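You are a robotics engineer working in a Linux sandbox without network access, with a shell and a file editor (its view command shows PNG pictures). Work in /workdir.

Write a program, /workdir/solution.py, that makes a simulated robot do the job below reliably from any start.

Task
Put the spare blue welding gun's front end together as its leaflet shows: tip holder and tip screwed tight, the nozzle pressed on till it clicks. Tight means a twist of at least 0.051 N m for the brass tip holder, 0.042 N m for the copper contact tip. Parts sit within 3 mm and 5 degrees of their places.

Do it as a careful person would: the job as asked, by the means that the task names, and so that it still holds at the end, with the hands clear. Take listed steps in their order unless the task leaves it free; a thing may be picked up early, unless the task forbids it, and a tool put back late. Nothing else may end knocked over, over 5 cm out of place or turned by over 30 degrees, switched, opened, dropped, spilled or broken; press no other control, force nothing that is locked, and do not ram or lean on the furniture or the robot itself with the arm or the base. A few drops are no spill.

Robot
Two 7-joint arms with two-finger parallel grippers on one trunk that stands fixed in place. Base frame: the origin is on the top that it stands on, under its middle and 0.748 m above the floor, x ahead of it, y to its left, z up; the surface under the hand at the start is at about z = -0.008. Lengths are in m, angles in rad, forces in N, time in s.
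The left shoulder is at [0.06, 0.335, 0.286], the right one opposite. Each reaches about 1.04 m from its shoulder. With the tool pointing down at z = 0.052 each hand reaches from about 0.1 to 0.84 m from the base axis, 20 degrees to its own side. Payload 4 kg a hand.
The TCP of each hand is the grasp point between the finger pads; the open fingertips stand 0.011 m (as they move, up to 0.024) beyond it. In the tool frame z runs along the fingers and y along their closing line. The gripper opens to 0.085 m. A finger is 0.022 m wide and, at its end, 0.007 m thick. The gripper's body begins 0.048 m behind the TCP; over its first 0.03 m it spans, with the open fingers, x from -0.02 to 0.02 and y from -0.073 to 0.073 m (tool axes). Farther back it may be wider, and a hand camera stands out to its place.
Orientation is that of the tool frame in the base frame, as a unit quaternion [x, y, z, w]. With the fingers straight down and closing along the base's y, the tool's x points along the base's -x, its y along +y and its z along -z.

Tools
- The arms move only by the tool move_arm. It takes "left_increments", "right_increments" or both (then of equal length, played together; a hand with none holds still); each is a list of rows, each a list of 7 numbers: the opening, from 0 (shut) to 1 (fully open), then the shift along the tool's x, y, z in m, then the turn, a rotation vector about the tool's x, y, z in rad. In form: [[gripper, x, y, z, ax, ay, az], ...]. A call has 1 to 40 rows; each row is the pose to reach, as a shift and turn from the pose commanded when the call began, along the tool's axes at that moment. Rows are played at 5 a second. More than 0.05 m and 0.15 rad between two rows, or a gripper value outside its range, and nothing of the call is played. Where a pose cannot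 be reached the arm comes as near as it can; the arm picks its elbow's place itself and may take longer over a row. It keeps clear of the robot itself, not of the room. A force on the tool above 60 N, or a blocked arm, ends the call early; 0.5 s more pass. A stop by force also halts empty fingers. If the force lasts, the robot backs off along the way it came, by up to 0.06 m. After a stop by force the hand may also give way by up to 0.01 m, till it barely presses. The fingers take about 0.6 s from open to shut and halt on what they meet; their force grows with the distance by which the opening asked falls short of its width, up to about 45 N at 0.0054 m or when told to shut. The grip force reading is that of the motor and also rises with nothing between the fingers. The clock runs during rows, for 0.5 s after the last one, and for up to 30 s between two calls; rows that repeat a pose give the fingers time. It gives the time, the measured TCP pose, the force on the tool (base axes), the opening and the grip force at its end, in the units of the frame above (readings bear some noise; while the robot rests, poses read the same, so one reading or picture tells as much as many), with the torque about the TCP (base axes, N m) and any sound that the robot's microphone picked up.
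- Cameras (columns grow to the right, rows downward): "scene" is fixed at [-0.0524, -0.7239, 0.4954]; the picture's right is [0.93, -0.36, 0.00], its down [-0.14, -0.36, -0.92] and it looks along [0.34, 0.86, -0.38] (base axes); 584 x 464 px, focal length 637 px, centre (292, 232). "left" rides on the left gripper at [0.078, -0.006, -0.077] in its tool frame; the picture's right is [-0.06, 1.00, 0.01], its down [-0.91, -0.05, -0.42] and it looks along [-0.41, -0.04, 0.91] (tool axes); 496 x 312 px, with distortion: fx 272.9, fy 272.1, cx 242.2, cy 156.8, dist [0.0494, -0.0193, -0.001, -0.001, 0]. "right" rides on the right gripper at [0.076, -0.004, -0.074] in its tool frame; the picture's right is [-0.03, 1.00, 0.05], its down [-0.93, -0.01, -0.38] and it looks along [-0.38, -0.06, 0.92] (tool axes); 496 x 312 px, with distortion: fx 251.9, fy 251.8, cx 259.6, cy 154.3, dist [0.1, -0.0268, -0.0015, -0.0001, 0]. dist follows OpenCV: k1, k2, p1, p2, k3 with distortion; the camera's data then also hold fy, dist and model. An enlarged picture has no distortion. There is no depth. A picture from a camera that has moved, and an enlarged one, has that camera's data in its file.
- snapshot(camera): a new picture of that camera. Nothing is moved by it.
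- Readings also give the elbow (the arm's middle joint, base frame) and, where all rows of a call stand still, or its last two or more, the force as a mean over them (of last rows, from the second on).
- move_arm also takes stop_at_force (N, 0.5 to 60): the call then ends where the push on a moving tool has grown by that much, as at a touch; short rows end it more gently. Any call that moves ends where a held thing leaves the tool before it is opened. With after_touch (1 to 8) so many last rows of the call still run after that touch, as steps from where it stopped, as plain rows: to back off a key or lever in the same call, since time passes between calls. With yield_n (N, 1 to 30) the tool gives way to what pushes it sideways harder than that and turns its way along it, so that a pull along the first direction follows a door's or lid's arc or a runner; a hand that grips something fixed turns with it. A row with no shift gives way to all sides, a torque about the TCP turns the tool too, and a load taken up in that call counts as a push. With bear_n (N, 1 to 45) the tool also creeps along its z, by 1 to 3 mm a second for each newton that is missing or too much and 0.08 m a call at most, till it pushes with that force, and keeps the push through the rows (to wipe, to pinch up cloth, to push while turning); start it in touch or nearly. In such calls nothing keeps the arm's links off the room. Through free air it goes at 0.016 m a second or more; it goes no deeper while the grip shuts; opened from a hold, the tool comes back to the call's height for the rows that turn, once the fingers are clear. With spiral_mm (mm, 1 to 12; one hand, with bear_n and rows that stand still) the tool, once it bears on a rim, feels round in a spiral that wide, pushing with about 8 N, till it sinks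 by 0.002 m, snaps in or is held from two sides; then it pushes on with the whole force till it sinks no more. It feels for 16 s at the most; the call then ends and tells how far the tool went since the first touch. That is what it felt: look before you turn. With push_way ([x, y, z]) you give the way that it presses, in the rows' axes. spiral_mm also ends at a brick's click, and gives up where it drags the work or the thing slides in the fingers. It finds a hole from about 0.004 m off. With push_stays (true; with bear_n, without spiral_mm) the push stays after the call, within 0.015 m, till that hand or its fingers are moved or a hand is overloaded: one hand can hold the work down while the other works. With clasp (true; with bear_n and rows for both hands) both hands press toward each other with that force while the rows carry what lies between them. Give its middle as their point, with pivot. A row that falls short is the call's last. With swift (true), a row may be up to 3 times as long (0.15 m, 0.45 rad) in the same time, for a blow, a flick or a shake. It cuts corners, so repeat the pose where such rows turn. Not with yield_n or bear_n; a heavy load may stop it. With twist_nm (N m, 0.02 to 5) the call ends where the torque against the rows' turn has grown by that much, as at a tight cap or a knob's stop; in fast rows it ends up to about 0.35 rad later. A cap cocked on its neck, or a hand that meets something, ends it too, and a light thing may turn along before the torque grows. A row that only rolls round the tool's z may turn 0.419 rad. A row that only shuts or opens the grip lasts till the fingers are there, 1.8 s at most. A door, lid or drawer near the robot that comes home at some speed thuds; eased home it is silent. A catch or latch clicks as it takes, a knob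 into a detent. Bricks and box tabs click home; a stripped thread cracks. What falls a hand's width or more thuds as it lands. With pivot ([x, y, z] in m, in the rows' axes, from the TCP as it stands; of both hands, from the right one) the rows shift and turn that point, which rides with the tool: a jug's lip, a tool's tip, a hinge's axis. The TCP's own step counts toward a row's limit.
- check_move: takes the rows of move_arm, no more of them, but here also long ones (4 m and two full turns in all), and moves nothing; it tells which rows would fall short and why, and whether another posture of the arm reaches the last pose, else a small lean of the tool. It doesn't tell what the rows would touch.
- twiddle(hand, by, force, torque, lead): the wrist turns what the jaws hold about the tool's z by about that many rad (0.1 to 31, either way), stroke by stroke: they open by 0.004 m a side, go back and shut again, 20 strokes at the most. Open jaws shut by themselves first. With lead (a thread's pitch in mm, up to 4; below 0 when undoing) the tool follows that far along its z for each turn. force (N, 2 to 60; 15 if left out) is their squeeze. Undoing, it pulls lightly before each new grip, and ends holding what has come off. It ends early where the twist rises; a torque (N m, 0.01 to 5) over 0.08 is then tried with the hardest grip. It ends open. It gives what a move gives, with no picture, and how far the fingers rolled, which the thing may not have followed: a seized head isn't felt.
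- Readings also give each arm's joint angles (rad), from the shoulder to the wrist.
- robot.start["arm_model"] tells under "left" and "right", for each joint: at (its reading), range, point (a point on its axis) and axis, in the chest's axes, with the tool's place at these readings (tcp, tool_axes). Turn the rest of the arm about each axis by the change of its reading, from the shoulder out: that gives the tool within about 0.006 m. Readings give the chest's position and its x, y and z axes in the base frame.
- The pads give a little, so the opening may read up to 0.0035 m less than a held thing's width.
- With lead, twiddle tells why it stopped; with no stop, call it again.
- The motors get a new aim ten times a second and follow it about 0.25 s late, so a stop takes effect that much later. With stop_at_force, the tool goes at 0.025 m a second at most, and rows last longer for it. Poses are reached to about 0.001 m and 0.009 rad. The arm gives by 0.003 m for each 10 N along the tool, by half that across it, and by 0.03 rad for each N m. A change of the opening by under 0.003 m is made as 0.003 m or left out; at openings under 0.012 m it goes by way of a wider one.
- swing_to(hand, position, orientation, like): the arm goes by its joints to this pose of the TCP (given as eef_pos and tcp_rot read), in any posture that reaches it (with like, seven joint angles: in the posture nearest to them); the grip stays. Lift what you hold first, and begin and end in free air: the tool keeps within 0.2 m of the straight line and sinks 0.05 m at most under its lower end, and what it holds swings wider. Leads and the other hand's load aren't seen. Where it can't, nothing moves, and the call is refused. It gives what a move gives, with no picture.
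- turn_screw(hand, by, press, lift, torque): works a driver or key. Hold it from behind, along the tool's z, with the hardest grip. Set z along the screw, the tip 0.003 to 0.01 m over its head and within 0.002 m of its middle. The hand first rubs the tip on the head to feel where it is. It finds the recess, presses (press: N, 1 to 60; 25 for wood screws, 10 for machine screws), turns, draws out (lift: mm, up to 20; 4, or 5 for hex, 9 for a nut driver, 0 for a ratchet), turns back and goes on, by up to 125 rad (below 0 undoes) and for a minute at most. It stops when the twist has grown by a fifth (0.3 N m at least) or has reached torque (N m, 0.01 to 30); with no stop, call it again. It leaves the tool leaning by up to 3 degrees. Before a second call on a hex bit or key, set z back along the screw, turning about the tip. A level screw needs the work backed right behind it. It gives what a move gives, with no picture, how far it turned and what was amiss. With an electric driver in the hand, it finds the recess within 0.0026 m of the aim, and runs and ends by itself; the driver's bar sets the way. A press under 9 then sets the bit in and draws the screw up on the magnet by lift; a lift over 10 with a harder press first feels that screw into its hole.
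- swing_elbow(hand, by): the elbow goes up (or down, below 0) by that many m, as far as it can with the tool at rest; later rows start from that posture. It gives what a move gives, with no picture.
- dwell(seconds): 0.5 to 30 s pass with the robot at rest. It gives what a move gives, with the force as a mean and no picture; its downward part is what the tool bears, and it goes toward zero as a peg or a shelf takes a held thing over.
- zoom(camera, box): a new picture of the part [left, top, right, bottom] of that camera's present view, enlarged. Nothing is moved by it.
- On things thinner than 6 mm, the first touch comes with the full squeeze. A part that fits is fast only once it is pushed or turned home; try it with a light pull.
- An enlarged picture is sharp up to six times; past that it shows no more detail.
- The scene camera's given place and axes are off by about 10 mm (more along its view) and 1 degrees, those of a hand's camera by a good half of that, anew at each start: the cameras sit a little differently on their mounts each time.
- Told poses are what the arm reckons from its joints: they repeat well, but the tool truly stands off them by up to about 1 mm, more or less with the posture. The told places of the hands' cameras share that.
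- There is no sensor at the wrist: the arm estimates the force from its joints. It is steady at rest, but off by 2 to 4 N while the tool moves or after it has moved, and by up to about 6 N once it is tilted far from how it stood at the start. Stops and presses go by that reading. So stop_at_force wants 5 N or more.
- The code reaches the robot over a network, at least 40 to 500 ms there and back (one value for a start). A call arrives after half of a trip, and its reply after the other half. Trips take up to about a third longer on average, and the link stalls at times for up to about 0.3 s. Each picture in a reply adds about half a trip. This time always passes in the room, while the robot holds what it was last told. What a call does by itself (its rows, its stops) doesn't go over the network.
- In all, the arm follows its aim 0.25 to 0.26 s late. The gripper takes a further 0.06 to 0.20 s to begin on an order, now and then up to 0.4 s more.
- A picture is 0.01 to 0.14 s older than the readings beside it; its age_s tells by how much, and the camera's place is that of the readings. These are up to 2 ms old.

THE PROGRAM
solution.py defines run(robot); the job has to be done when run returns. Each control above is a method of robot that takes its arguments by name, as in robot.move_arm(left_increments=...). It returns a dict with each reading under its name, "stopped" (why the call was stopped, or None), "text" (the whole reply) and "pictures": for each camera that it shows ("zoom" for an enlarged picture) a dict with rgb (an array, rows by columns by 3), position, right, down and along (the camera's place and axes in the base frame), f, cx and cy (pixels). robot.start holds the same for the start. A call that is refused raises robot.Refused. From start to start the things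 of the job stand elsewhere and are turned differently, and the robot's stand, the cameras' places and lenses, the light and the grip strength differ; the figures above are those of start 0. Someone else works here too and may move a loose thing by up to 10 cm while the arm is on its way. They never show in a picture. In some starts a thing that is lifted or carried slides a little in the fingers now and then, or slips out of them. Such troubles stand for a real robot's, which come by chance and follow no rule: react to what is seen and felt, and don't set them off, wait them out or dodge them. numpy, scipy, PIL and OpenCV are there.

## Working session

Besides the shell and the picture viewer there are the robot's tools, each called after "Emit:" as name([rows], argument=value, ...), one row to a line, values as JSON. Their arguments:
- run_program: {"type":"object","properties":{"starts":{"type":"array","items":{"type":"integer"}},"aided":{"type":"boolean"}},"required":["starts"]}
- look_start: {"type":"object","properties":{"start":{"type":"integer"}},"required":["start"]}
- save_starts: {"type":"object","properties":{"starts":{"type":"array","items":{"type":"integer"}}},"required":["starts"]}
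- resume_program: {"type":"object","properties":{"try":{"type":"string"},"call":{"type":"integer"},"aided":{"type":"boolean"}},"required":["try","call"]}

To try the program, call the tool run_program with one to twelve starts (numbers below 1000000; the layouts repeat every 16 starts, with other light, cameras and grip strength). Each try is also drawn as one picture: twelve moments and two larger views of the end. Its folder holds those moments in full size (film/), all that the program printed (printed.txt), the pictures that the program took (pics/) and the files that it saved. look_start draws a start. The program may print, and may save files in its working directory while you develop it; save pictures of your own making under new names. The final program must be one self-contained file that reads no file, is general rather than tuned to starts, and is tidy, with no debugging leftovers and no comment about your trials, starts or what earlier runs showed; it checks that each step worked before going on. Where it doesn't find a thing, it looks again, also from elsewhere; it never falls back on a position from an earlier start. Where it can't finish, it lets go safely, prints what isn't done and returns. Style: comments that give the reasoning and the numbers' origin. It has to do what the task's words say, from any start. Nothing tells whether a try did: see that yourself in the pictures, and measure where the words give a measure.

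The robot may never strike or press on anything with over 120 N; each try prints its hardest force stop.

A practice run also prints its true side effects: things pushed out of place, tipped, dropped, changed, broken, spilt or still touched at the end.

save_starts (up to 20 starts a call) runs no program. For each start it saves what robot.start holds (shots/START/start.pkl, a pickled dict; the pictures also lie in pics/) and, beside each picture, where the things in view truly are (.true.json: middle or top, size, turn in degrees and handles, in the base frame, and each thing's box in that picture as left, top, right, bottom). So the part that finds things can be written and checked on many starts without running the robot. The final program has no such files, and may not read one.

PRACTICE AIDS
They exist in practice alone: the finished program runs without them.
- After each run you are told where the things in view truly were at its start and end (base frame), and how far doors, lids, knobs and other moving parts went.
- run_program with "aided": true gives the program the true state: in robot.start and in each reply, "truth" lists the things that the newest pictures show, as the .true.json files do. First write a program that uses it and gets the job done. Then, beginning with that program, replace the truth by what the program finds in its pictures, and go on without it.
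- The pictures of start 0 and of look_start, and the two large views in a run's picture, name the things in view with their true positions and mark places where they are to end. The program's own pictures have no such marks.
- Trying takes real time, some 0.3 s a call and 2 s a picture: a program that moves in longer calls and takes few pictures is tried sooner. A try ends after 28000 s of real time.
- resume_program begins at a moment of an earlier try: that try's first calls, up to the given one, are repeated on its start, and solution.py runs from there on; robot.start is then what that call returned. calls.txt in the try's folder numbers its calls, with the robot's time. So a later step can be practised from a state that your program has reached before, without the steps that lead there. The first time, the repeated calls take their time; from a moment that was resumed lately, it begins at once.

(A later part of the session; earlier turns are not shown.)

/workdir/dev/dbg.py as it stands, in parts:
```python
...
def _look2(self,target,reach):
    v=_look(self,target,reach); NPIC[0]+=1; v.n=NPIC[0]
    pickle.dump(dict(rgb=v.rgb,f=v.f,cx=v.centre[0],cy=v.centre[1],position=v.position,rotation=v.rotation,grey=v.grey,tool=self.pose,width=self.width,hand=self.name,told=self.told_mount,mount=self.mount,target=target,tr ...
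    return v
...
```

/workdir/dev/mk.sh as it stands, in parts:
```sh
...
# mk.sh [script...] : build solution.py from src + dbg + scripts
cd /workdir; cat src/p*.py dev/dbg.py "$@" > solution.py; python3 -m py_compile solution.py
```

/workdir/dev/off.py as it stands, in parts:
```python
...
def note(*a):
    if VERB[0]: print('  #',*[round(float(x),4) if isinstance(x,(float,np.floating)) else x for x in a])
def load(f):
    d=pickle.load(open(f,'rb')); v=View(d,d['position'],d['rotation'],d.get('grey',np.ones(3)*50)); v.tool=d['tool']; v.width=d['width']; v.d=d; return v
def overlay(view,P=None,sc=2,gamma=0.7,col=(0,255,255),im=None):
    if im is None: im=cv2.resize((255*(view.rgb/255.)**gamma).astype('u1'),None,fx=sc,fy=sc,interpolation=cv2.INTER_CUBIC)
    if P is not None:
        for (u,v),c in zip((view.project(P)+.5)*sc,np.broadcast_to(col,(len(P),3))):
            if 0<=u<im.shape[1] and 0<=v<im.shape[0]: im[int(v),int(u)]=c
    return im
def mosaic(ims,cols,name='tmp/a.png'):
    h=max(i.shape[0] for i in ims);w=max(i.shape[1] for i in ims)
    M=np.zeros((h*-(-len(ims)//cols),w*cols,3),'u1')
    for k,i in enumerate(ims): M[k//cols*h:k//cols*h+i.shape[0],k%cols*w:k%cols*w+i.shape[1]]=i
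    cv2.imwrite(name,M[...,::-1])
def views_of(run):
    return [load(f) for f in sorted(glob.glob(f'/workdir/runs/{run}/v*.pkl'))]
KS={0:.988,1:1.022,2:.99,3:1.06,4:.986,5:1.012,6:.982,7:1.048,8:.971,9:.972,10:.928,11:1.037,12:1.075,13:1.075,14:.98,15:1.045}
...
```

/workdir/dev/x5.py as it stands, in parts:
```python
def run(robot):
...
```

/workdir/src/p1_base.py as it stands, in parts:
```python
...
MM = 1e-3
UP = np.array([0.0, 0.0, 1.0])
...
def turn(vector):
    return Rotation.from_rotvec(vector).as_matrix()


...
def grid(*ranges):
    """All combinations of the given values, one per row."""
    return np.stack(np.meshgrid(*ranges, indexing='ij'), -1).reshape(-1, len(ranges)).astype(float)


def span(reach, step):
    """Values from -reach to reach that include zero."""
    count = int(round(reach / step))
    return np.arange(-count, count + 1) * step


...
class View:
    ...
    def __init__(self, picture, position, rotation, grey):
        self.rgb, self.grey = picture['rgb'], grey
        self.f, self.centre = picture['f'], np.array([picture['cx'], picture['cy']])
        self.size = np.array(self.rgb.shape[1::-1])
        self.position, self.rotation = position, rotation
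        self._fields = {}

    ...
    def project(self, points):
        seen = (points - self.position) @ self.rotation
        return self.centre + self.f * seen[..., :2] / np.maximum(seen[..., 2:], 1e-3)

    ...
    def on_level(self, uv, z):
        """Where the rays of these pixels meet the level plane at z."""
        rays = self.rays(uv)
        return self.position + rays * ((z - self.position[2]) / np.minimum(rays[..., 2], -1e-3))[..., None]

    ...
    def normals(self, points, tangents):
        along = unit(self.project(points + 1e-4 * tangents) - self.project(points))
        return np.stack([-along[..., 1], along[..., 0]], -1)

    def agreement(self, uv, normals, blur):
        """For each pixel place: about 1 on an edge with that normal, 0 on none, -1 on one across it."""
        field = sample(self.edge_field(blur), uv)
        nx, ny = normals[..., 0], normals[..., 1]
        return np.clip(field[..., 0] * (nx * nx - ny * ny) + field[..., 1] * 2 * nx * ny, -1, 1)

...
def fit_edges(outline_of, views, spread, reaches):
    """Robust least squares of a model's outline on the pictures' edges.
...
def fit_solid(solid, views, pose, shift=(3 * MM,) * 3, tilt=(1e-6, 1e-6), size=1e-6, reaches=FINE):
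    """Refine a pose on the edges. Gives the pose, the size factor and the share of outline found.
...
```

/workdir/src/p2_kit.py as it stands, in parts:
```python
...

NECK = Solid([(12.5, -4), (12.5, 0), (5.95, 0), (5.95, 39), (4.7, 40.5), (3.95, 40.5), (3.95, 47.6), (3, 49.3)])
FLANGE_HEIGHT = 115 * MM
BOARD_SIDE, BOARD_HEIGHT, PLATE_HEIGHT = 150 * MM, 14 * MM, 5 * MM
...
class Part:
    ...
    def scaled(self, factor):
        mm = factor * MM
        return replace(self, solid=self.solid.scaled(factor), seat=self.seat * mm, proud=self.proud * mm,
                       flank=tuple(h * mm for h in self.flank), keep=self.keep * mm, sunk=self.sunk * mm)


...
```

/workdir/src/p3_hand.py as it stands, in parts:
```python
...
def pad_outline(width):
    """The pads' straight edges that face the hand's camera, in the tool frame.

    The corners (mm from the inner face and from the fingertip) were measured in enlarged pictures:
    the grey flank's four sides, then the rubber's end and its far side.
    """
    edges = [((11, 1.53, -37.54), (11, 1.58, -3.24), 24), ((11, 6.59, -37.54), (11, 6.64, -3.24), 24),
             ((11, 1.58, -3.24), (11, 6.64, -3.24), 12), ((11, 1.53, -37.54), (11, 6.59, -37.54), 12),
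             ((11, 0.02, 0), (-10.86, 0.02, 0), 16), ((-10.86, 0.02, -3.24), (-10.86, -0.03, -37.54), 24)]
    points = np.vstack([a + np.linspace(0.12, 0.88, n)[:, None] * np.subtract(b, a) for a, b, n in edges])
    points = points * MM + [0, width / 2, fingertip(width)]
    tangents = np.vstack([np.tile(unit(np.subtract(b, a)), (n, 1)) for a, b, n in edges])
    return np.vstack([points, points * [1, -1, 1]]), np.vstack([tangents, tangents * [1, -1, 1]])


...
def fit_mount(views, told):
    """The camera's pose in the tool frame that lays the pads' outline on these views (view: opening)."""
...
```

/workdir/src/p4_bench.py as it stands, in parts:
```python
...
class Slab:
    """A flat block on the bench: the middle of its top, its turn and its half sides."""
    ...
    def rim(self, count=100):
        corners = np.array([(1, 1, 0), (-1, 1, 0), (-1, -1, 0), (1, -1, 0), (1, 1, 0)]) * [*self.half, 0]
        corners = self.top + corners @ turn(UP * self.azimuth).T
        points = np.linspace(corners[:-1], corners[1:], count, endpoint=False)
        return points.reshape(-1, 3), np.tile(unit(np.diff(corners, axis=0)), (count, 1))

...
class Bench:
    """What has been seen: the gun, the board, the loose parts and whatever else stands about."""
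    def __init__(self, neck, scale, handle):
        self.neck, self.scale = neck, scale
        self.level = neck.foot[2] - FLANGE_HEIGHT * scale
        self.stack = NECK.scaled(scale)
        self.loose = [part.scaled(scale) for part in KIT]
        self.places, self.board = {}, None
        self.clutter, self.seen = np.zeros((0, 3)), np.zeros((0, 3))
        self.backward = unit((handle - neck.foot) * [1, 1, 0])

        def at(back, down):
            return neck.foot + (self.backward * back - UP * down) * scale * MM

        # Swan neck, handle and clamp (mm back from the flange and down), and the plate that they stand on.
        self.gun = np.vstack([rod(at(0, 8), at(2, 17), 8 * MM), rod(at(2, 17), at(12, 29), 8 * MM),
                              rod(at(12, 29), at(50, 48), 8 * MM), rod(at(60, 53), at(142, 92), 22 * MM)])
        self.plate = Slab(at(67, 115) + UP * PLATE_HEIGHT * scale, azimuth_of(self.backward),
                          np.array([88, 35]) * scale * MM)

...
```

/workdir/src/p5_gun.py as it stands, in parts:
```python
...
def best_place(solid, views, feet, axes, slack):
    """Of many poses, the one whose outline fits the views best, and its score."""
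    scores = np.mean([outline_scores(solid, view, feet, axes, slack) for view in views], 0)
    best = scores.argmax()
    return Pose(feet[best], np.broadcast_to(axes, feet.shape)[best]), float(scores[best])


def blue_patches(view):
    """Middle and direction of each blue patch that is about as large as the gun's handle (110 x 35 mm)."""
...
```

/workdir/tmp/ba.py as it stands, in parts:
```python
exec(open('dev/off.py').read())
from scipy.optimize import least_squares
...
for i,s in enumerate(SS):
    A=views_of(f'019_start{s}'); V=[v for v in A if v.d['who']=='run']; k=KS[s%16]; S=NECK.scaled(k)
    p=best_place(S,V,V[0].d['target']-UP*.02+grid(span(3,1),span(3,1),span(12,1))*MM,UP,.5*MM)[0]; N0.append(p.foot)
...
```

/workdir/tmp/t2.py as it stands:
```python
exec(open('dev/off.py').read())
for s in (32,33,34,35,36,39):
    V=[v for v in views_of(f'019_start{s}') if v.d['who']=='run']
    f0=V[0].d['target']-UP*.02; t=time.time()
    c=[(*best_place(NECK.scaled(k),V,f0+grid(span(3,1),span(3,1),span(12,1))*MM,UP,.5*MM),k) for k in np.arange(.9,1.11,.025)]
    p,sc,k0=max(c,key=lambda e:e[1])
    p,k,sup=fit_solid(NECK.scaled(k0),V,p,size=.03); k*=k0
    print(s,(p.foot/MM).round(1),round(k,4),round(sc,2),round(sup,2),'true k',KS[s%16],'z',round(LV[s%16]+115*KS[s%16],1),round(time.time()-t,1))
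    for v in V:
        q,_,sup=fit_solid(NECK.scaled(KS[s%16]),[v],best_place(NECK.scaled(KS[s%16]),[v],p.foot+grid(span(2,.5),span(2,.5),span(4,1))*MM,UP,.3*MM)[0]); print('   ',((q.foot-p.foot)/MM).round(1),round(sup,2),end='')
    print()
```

```bash
cd /workdir && python3 - <<'E'
s=open('src/p1_base.py').read()
s=s.replace("np.array([picture['cx'], picture['cy']])\n","np.array([picture['cx'], picture['cy']]) - 0.5\n")
open('src/p1_base.py','w').write(s)
s=open('dev/dbg.py').read()
s=s.replace("cx=v.centre[0],cy=v.centre[1]","cx=v.centre[0]+.5,cy=v.centre[1]+.5")
open('dev/dbg.py','w').write(s)
s=open('src/p3_hand.py').read()
a=s.index("    edges = [((11, 1.53"); b=s.index("    points = np.vstack([a + np.linspace")
s=s[:a]+'''    flank = [(11.7, 1.53, -38.1), (11.44, 1.58, -3.8), (11.44, 6.64, -3.8), (11.7, 6.59, -38.1)]
    edges = [(flank[k - 1], flank[k], 24 if k % 2 else 12) for k in range(4)]
    edges += [((11.42, 0.02, -0.56), (-10.44, 0.02, -0.72), 16), ((-10.42, 0.02, -4), (-10.16, -0.03, -38.2), 24)]
'''+s[b:]
open('src/p3_hand.py','w').write(s)
s=open('src/p2_kit.py').read()
s=s.replace("[(12.5, -4), (12.5, 0), (5.95, 0), (5.95, 39), (4.7, 40.5), (3.95, 40.5), (3.95, 47.6), (3, 49.3)]","[(12.55, -4), (12.55, 0), (5.98, 0), (5.98, 39.2), (4.7, 40.7), (3.97, 40.7), (3.97, 47.8), (3, 49.5)]")
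open('src/p2_kit.py','w').write(s)
s=open('dev/off.py').read()
s=s.replace("""    return [load(f) for f in sorted(glob.glob(f'/workdir/runs/{run}/v*.pkl'))]""","""    A=[load(f) for f in sorted(glob.glob(f'/workdir/runs/{run}/v*.pkl'))]
    if run.startswith('019'):
        import os
        cache=f'/workdir/runs/{run}/mounts.pkl'
        if not os.path.exists(cache):
            M={}
            for h in('left','right'):
                C=[v for v in A if v.d['who']=='calibrate' and v.d['hand']==h]; M[h]=fit_mount({v:v.width for v in C},C[0].d['told'])[0]
            pickle.dump(M,open(cache,'wb'))
        M=pickle.load(open(cache,'rb'))
        for v in A:
            e,a=v.d['mount']; Rt=v.d['rotation']@a.T; pt=v.d['position']-Rt@e; e,a=v.d['mount']=M[v.d['hand']]; v.position,v.rotation=pt+Rt@e,Rt@a
    return A""")
open('dev/off.py','w').write(s)
E
python3 tmp/ba.py; python3 tmp/t2.py
```

```text
[ 0.26 -0.05 -0.71  1.07 -2.41 -3.25 -3.31 -0.03] [ 0.22  0.12  0.63  1.02  1.12 19.75  2.27  0.48] neck rms [0.4617 0.5601 0.5098] parts mm 77 [-0.5233 -1.0633] [0.8932 0.6481] [ 0.5  1.8 -0.2 -4.9  3.  -0.1]
[ 0.1  -0.01 -0.23  1.7  -0.93 -1.49 -3.65 -0.34] [0.21 0.1  0.55 0.78 0.91 2.58 2.23 0.45] neck rms [0.4975 0.5948 0.5339] parts mm 77 [-0.2781 -0.5611] [0.9254 0.5667] [ 0.4  1.7 -0.3 -5.   2.9 -0.1]
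[-0.8798 -0.2703]
32 [278.5  33.8 104.7] 0.986 0.69 0.62 true k 0.988 z 105.6 0.7
    [ 0.1  0.4 -0.3] 0.81    [-0.1  0.1 -0.5] 0.78    [-0.1 -0.2 -0.9] 0.78    [-0.2 -0.1 -0.4] 0.83
33 [271.7 156.3 108.8] 1.0218 0.62 0.48 true k 1.022 z 110.1 0.7
    [-0.3 -0.5 -0.1] 0.84    [-0.1 -0.3  0.1] 0.82    [ 0.1  0.2 -0.6] 0.81    [-0.1  0.1 -0.1] 0.81
34 [279.   28.8 113.4] 0.9847 0.75 0.69 true k 0.99 z 113.8 0.8
    [ 0.2  0.3 -0.7] 0.8    [-0.3  0.4 -1.2] 0.75    [ 0.   0.1 -0.7] 0.68    [-0.5 -0.2 -0.8] 0.81
35 [ 271.4 -170.9  114.3] 1.0474 0.72 0.56 true k 1.06 z 114.5 0.7
    [ 0.8  0.9 -2. ] 0.76    [-0.3  0.7 -1.9] 0.72    [-0.5  0.6 -2.8] 0.64    [-1.2 -0.2 -2.3] 0.67
36 [232.5  57.6 109.9] 0.9885 0.71 0.61 true k 0.986 z 111.2 0.7
    [-0.3 -0.   0.5] 0.79    [0.1 0.2 0.5] 0.79    [0.1 0.2 0.2] 0.76    [-0.3  0.2  0.3] 0.71
39 [251.3  44.8 115.2] 1.044 0.59 0.48 true k 1.048 z 115.1 0.7
    [ 0.5  0.8 -0.6] 0.76    [-0.   0.4 -0.4] 0.74    [-0.4  0.1 -1.1] 0.71    [-0.2 -0.1 -0.5] 0.71
```

```bash
cd /workdir && python3 - <<'E'
s=open('src/p2_kit.py').read()
s=s.replace("[(12.55, -4), (12.55, 0), (5.98, 0), (5.98, 39.2), (4.7, 40.7), (3.97, 40.7), (3.97, 47.8), (3, 49.5)]","[(12.52, -4), (12.52, 0), (5.96, 0), (5.96, 39.1), (4.7, 40.6), (3.96, 40.6), (3.96, 47.7), (3, 49.4)]").replace("FLANGE_HEIGHT = 115 * MM","FLANGE_HEIGHT = 114.3 * MM")
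open('src/p2_kit.py','w').write(s)
s=open('src/p4_bench.py').read()
s=s.replace("Slab(at(67, 115) + UP * PLATE_HEIGHT * scale,","Slab(at(67, 0) + UP * (PLATE_HEIGHT - FLANGE_HEIGHT) * scale,")
open('src/p4_bench.py','w').write(s)
E
cat > src/p6_survey.py <<'E'

# ---------------------------------------------------------------- surveying the bench

def edge_cloud(views, level):
    """Points in space on the edges that all views agree on, found by trying level after level."""
    def texture(view):
        image = np.log(view.rgb.astype(np.float32) + 20)
        return cv2.GaussianBlur(image, (0, 0), 1.0) - cv2.GaussianBlur(image, (0, 0), 3.0)

    first, textures = views[0], [texture(view) for view in views]
    gx, gy = first.slopes
    strength = np.sqrt((gx * gx + gy * gy).sum(2))
    ridge = (strength >= cv2.dilate(strength, np.ones((1, 3)))) | (strength >= cv2.dilate(strength, np.ones((3, 1))))
    edge = ridge & (strength > 6) & (strength > 0.7 * cv2.dilate(strength, np.ones((5, 5))))
    # Even steps in 1 / distance are even steps in the picture: about a third of a pixel.
    heights = first.position[2] - 1 / np.linspace(*1 / (first.position[2] - level - np.array([-0.012, 0.22])), 240)
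    corners = (grid([0, 1], [0, 1]) * first.size).astype(np.float32)
    energy = cv2.blur(np.abs(textures[0]).sum(2), (7, 7))[edge]
    misfits = []
    for height in heights:
        total = 0
        for view, other in zip(views[1:], textures[1:]):
            warp = cv2.getPerspectiveTransform(view.project(first.on_level(corners, height)).astype(np.float32), corners)
            total = total + cv2.absdiff(cv2.warpPerspective(other, warp, tuple(first.size)), textures[0])
        misfits.append(cv2.blur(cv2.transform(total, np.ones((1, 3))), (7, 7))[edge] / (energy * (len(views) - 1)))
    misfits = np.array(misfits)
    best, least = misfits.argmin(0), misfits.min(0)
    rival = np.where(np.abs(np.arange(len(heights))[:, None] - best) > 8, misfits, np.inf).min(0)
    sure = (least < 0.6) & (least < 0.65 * rival)
    points = first.on_level(np.argwhere(edge)[sure, ::-1], heights[best[sure]])
    points = points[points[:, 2] > level + 4 * MM]
    # Chance matches come alone; a true edge has company.
    points = points[cKDTree(points).query_ball_point(points, 4 * MM, return_length=True) >= 5]
    cell = np.where(points[:, 2:] > level + 0.07, 12 * MM, 3 * MM)
    return points[np.unique(np.round(points / cell) * cell, axis=0, return_index=True)[1]]


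def find_board(views, bench):
    """The square board that the picture's edges suit best, and the share of its rim that is on edges."""
    height, half = bench.level + BOARD_HEIGHT * bench.scale, np.full(2, BOARD_SIDE * bench.scale / 2)
    middle = views[0].on_level(views[0].size / 2, height)
    step, options = half[0] / 50, []
    steps = span(0.21, step)
    for azimuth in np.radians(np.arange(0, 90, 1.5)):
        frame = turn(UP * azimuth)
        places = (middle + grid(steps, steps, [0]) @ frame.T).reshape(len(steps), len(steps), 3)
        along = views[0].agreement(views[0].project(places), views[0].normals(middle, frame[:, 0]), 1.5)
        sides = [np.roll(cv2.blur(np.maximum(sign * along, 0), size), shift, axis)
                 for sign, size, axis in ((1, (1, 101), 1), (-1, (101, 1), 0)) for shift in (-50, 50)]
        # Roots, so that four faint sides beat two glaring ones.
        score = np.sqrt(np.maximum(sides, 0)).mean(0)[50:-50, 50:-50]
        options.append((score.max(), Slab(places[50:-50, 50:-50].reshape(-1, 3)[score.argmax()], azimuth, half)))
    board = max(options, key=lambda option: option[0])[1]

    def outline_of(x, view):
        points, tangents = Slab(board.top + x[:3], board.azimuth + x[3], half).rim(50)
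        return points, tangents, lambda d: points + d[:3] + np.cross(UP * d[3], points - board.top)

    x, support = fit_edges(outline_of, views, [3 * MM, 3 * MM, 0.5 * MM, 0.03], np.array([2.5, 2, 1.5, 1.5]) * MM)
    note('board', max(o[0] for o in options), support)
    return Slab(board.top + x[:3] * [1, 1, 0], board.azimuth + x[3], half), support

E
cat > tmp/sv.py <<'E'
exec(open('dev/off.py').read())
def bench_of(run):
    A=views_of(run); V=[v for v in A if v.d['who']=='run']; f0=V[0].d['target']-UP*.02
    c=[(*best_place(NECK.scaled(k),V,f0+grid(span(3,1),span(3,1),span(12,1))*MM,UP,.5*MM),k) for k in np.arange(.9,1.11,.025)]
    p,sc,k0=max(c,key=lambda e:e[1]); p,k,sup=fit_solid(NECK.scaled(k0),V,p,size=.03)
    hv=A[A.index(V[0])-4]; h=min(blue_patches(hv),key=lambda q:np.linalg.norm(q[0]-p.foot))[0]
    return Bench(p,k*k0,h),[A[-24:][i:i+4] for i in range(0,24,4)],A[-1].d['truth']
E
cat > tmp/t2.py <<'E'
exec(open('tmp/sv.py').read())
ims=[]
for s in (33,35):
    B,tiles,T=bench_of(f'019_start{s}'); print(T['board']['centre'],T['board']['yaw']%90)
    for V in tiles:
        t=time.time(); P=edge_cloud(V,B.level); t1=time.time(); b,sup=find_board(V,B); print(len(P),round(t1-t,1),round(time.time()-t1,1),b.top,np.degrees(b.azimuth).round(1),round(sup,2))
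        col=cv2.applyColorMap((np.sqrt(np.clip((P[:,2]-B.level)/.2,0,1))*255).astype('u1')[:,None],cv2.COLORMAP_JET)[:,0,::-1]
        im=overlay(V[0],sc=1)
        for (u,v),c in zip(V[0].project(P),col): cv2.circle(im,(int(u+.5),int(v+.5)),1,c.tolist(),-1)
        overlay(V[0],b.rim()[0],sc=1,im=im,col=(255,255,255)); overlay(V[0],B.plate.rim()[0],sc=1,im=im,col=(255,0,255)); overlay(V[0],B.gun[:,:3],sc=1,im=im,col=(255,255,255)); ims.append(im)
mosaic(ims,3)
E
python3 tmp/t2.py
```

```text
[0.29, 0.021, 0.008] 87.0
994 0.6 0.3 [0.1418 0.4554 0.0061] 86.0 0.21
767 0.6 0.3 [0.431  0.2202 0.0061] 0.3 0.12
1859 0.6 0.3 [0.388  0.019  0.0061] 1.7 0.32
834 0.6 0.3 [0.2791 0.0203 0.0061] 87.0 0.73
1348 0.6 0.3 [ 0.12   -0.2063  0.0061] 87.1 0.34
2154 0.7 0.3 [ 0.3627 -0.3029  0.0061] 87.1 0.33
[0.305, -0.3, 0.008] 4.0
613 0.6 0.3 [0.1484 0.0978 0.009 ] 1.7 0.19
842 0.6 0.3 [ 0.3883 -0.1083  0.009 ] 3.7 0.18
1672 0.6 0.3 [ 0.3886 -0.2968  0.009 ] 2.4 0.27
404 0.6 0.3 [ 0.1966 -0.3063  0.009 ] 1.5 0.23
448 0.6 0.3 [ 0.165  -0.4659  0.009 ] 1.4 0.25
2059 0.6 0.3 [ 0.3738 -0.4599  0.009 ] 3.4 0.33
```

View /workdir/tmp/a.png

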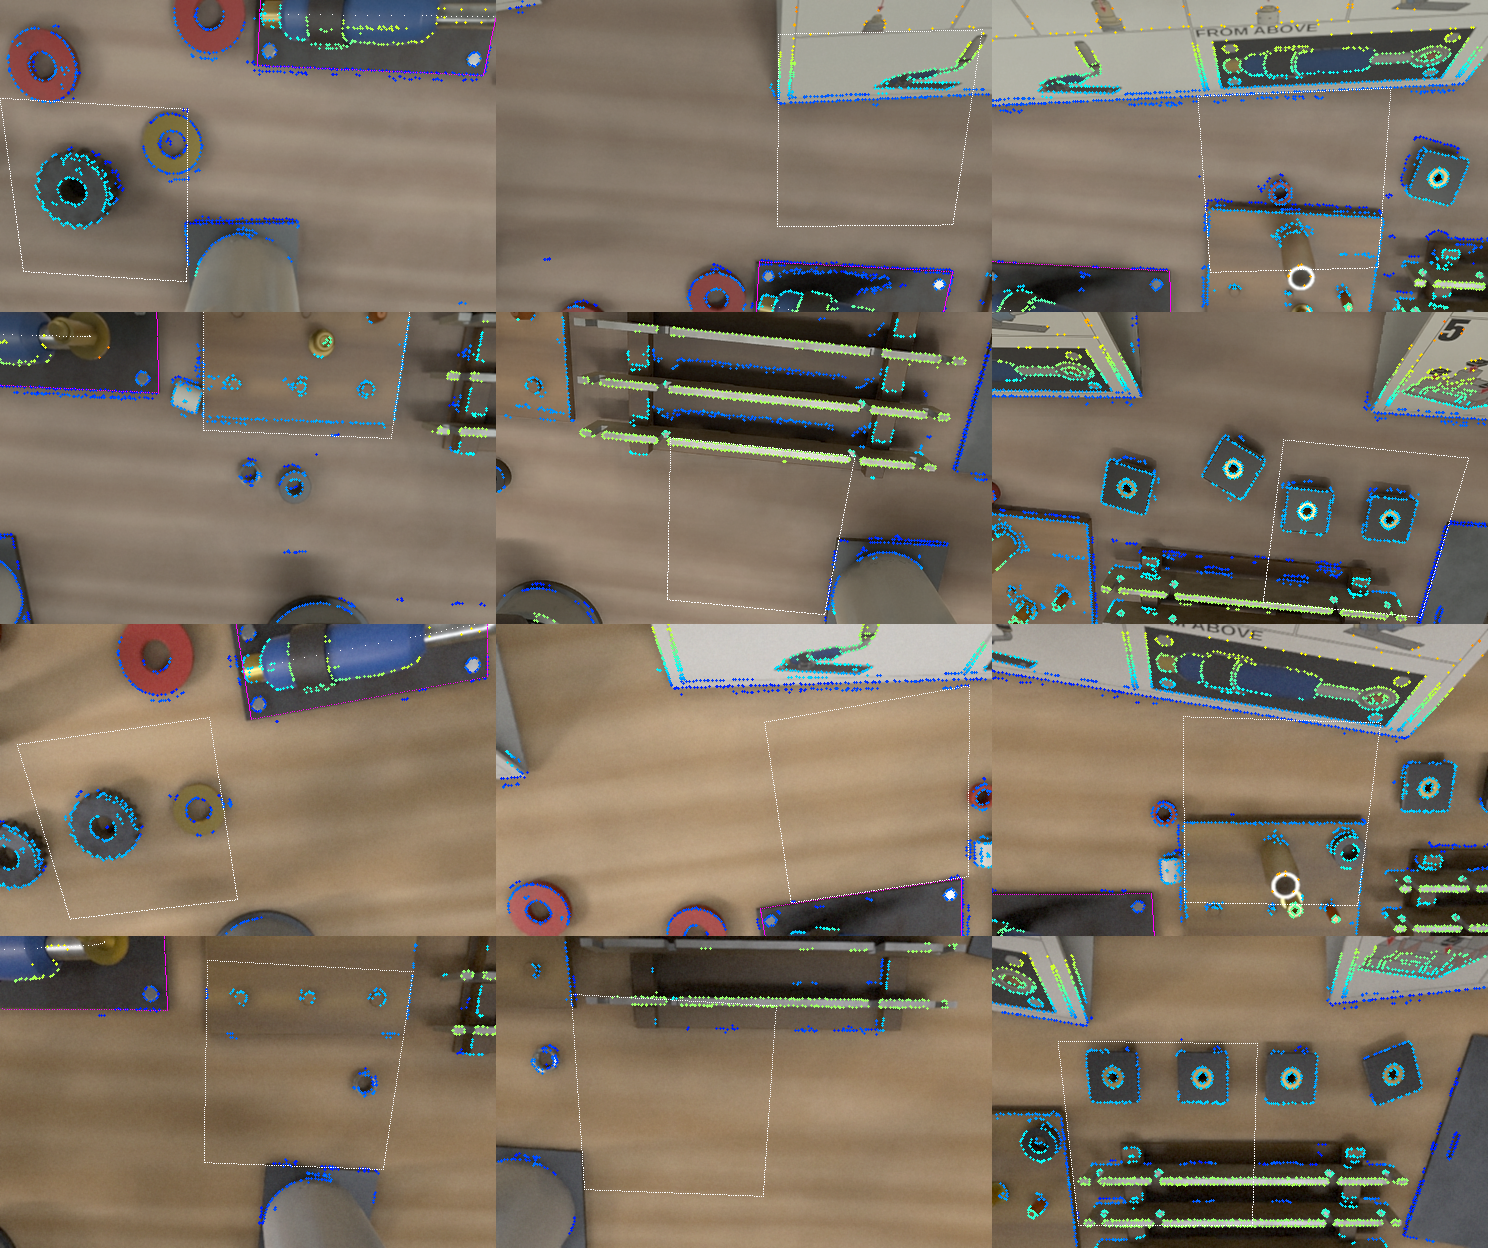

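```bash
cd /workdir && ls -la . src dev tmp | head -120 && wc -l src/*.py
```

```text
.:
total 96
drwxr-xr-x 10 agent agent  4096 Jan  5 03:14 .
drwxr-xr-x 22 root  root   4096 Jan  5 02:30 ..
drwxr-xr-x  2 agent agent  4096 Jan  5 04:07 __pycache__
drwxr-xr-x  2 agent agent  4096 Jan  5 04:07 dev
drwxr-xr-x  2 agent agent  4096 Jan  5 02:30 pics
drwxr-xr-x 33 agent agent  4096 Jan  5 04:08 runs
drwxr-xr-x 24 agent agent  4096 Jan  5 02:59 shots
-rw-r--r--  1 agent agent 48134 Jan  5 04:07 solution.py
drwxr-xr-x  2 agent agent  4096 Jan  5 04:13 src
drwxr-xr-x  3 agent agent  4096 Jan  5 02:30 start0
drwxr-xr-x  2 agent agent  4096 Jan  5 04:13 tmp

dev:
total 96
drwxr-xr-x  2 agent agent 4096 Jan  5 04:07 .
drwxr-xr-x 10 agent agent 4096 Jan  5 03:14 ..
-rw-r--r--  1 agent agent 2287 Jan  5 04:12 dbg.py
-rw-r--r--  1 agent agent  643 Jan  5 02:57 e1.py
-rw-r--r--  1 agent agent 1820 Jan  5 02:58 e2.py
-rw-r--r--  1 agent agent 1824 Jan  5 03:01 e3.py
-rw-r--r--  1 agent agent 1684 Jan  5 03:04 e4.py
-rw-r--r--  1 agent agent  250 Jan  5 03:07 e5.py
-rw-r--r--  1 agent agent 1583 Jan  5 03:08 e6.py
-rw-r--r--  1 agent agent 1320 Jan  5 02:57 lib0.py
-rw-r--r--  1 agent agent  952 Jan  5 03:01 lib1.py
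-rwxr-xr-x  1 agent agent  169 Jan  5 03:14 mk.sh
-rw-r--r--  1 agent agent  614 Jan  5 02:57 mont.py
-rw-r--r--  1 agent agent 4010 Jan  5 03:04 mot0.py
-rw-r--r--  1 agent agent 2064 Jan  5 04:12 off.py
-rw-r--r--  1 agent agent 4877 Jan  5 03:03 vis0.py
-rw-r--r--  1 agent agent  911 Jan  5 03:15 vm.py
-rw-r--r--  1 agent agent 1242 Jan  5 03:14 x0.py
-rw-r--r--  1 agent agent 1787 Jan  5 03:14 x1.py
-rw-r--r--  1 agent agent 1508 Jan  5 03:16 x2.py
-rw-r--r--  1 agent agent 1213 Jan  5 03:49 x3.py
-rw-r--r--  1 agent agent  856 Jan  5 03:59 x4.py
-rw-r--r--  1 agent agent  588 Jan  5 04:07 x5.py

src:
total 64
drwxr-xr-x  2 agent agent  4096 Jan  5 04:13 .
drwxr-xr-x 10 agent agent  4096 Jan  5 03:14 ..
-rw-r--r--  1 agent agent 14410 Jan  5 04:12 p1_base.py
-rw-r--r--  1 agent agent  3403 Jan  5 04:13 p2_kit.py
-rw-r--r--  1 agent agent 11553 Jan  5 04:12 p3_hand.py
-rw-r--r--  1 agent agent 11159 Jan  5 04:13 p4_bench.py
-rw-r--r--  1 agent agent  5227 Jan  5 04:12 p5_gun.py
-rw-r--r--  1 agent agent  3841 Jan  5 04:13 p6_survey.py

tmp:
total 8540
drwxr-xr-x  2 agent agent    4096 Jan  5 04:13 .
drwxr-xr-x 10 agent agent    4096 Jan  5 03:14 ..
-rw-r--r--  1 agent agent 2431359 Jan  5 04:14 a.png
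-rw-r--r--  1 agent agent    2289 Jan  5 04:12 ba.py
-rw-r--r--  1 agent agent    1477 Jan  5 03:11 errs.pkl
-rw-r--r--  1 agent agent    2711 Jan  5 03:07 geo.py
-rw-r--r--  1 agent agent    2483 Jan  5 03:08 geo2.py
-rw-r--r--  1 agent agent    1094 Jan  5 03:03 grip.py
-rw-r--r--  1 agent agent     967 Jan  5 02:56 m.py
-rw-r--r--  1 agent agent     644 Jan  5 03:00 m2.py
-rw-r--r--  1 agent agent    1934 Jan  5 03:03 neck0.py
-rw-r--r--  1 agent agent    3292 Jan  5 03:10 pad.py
-rw-r--r--  1 agent agent    3326 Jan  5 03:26 prof.py
-rw-r--r--  1 agent agent 3062915 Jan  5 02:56 scenes0.png
-rw-r--r--  1 agent agent 3183695 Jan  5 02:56 scenes1.png
-rw-r--r--  1 agent agent     530 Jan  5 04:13 sv.py
-rw-r--r--  1 agent agent     466 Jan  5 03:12 t.py
-rw-r--r--  1 agent agent     821 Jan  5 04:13 t2.py
  320 src/p1_base.py
   64 src/p2_kit.py
  223 src/p3_hand.py
  215 src/p4_bench.py
   95 src/p5_gun.py
   62 src/p6_survey.py
  979 total
```

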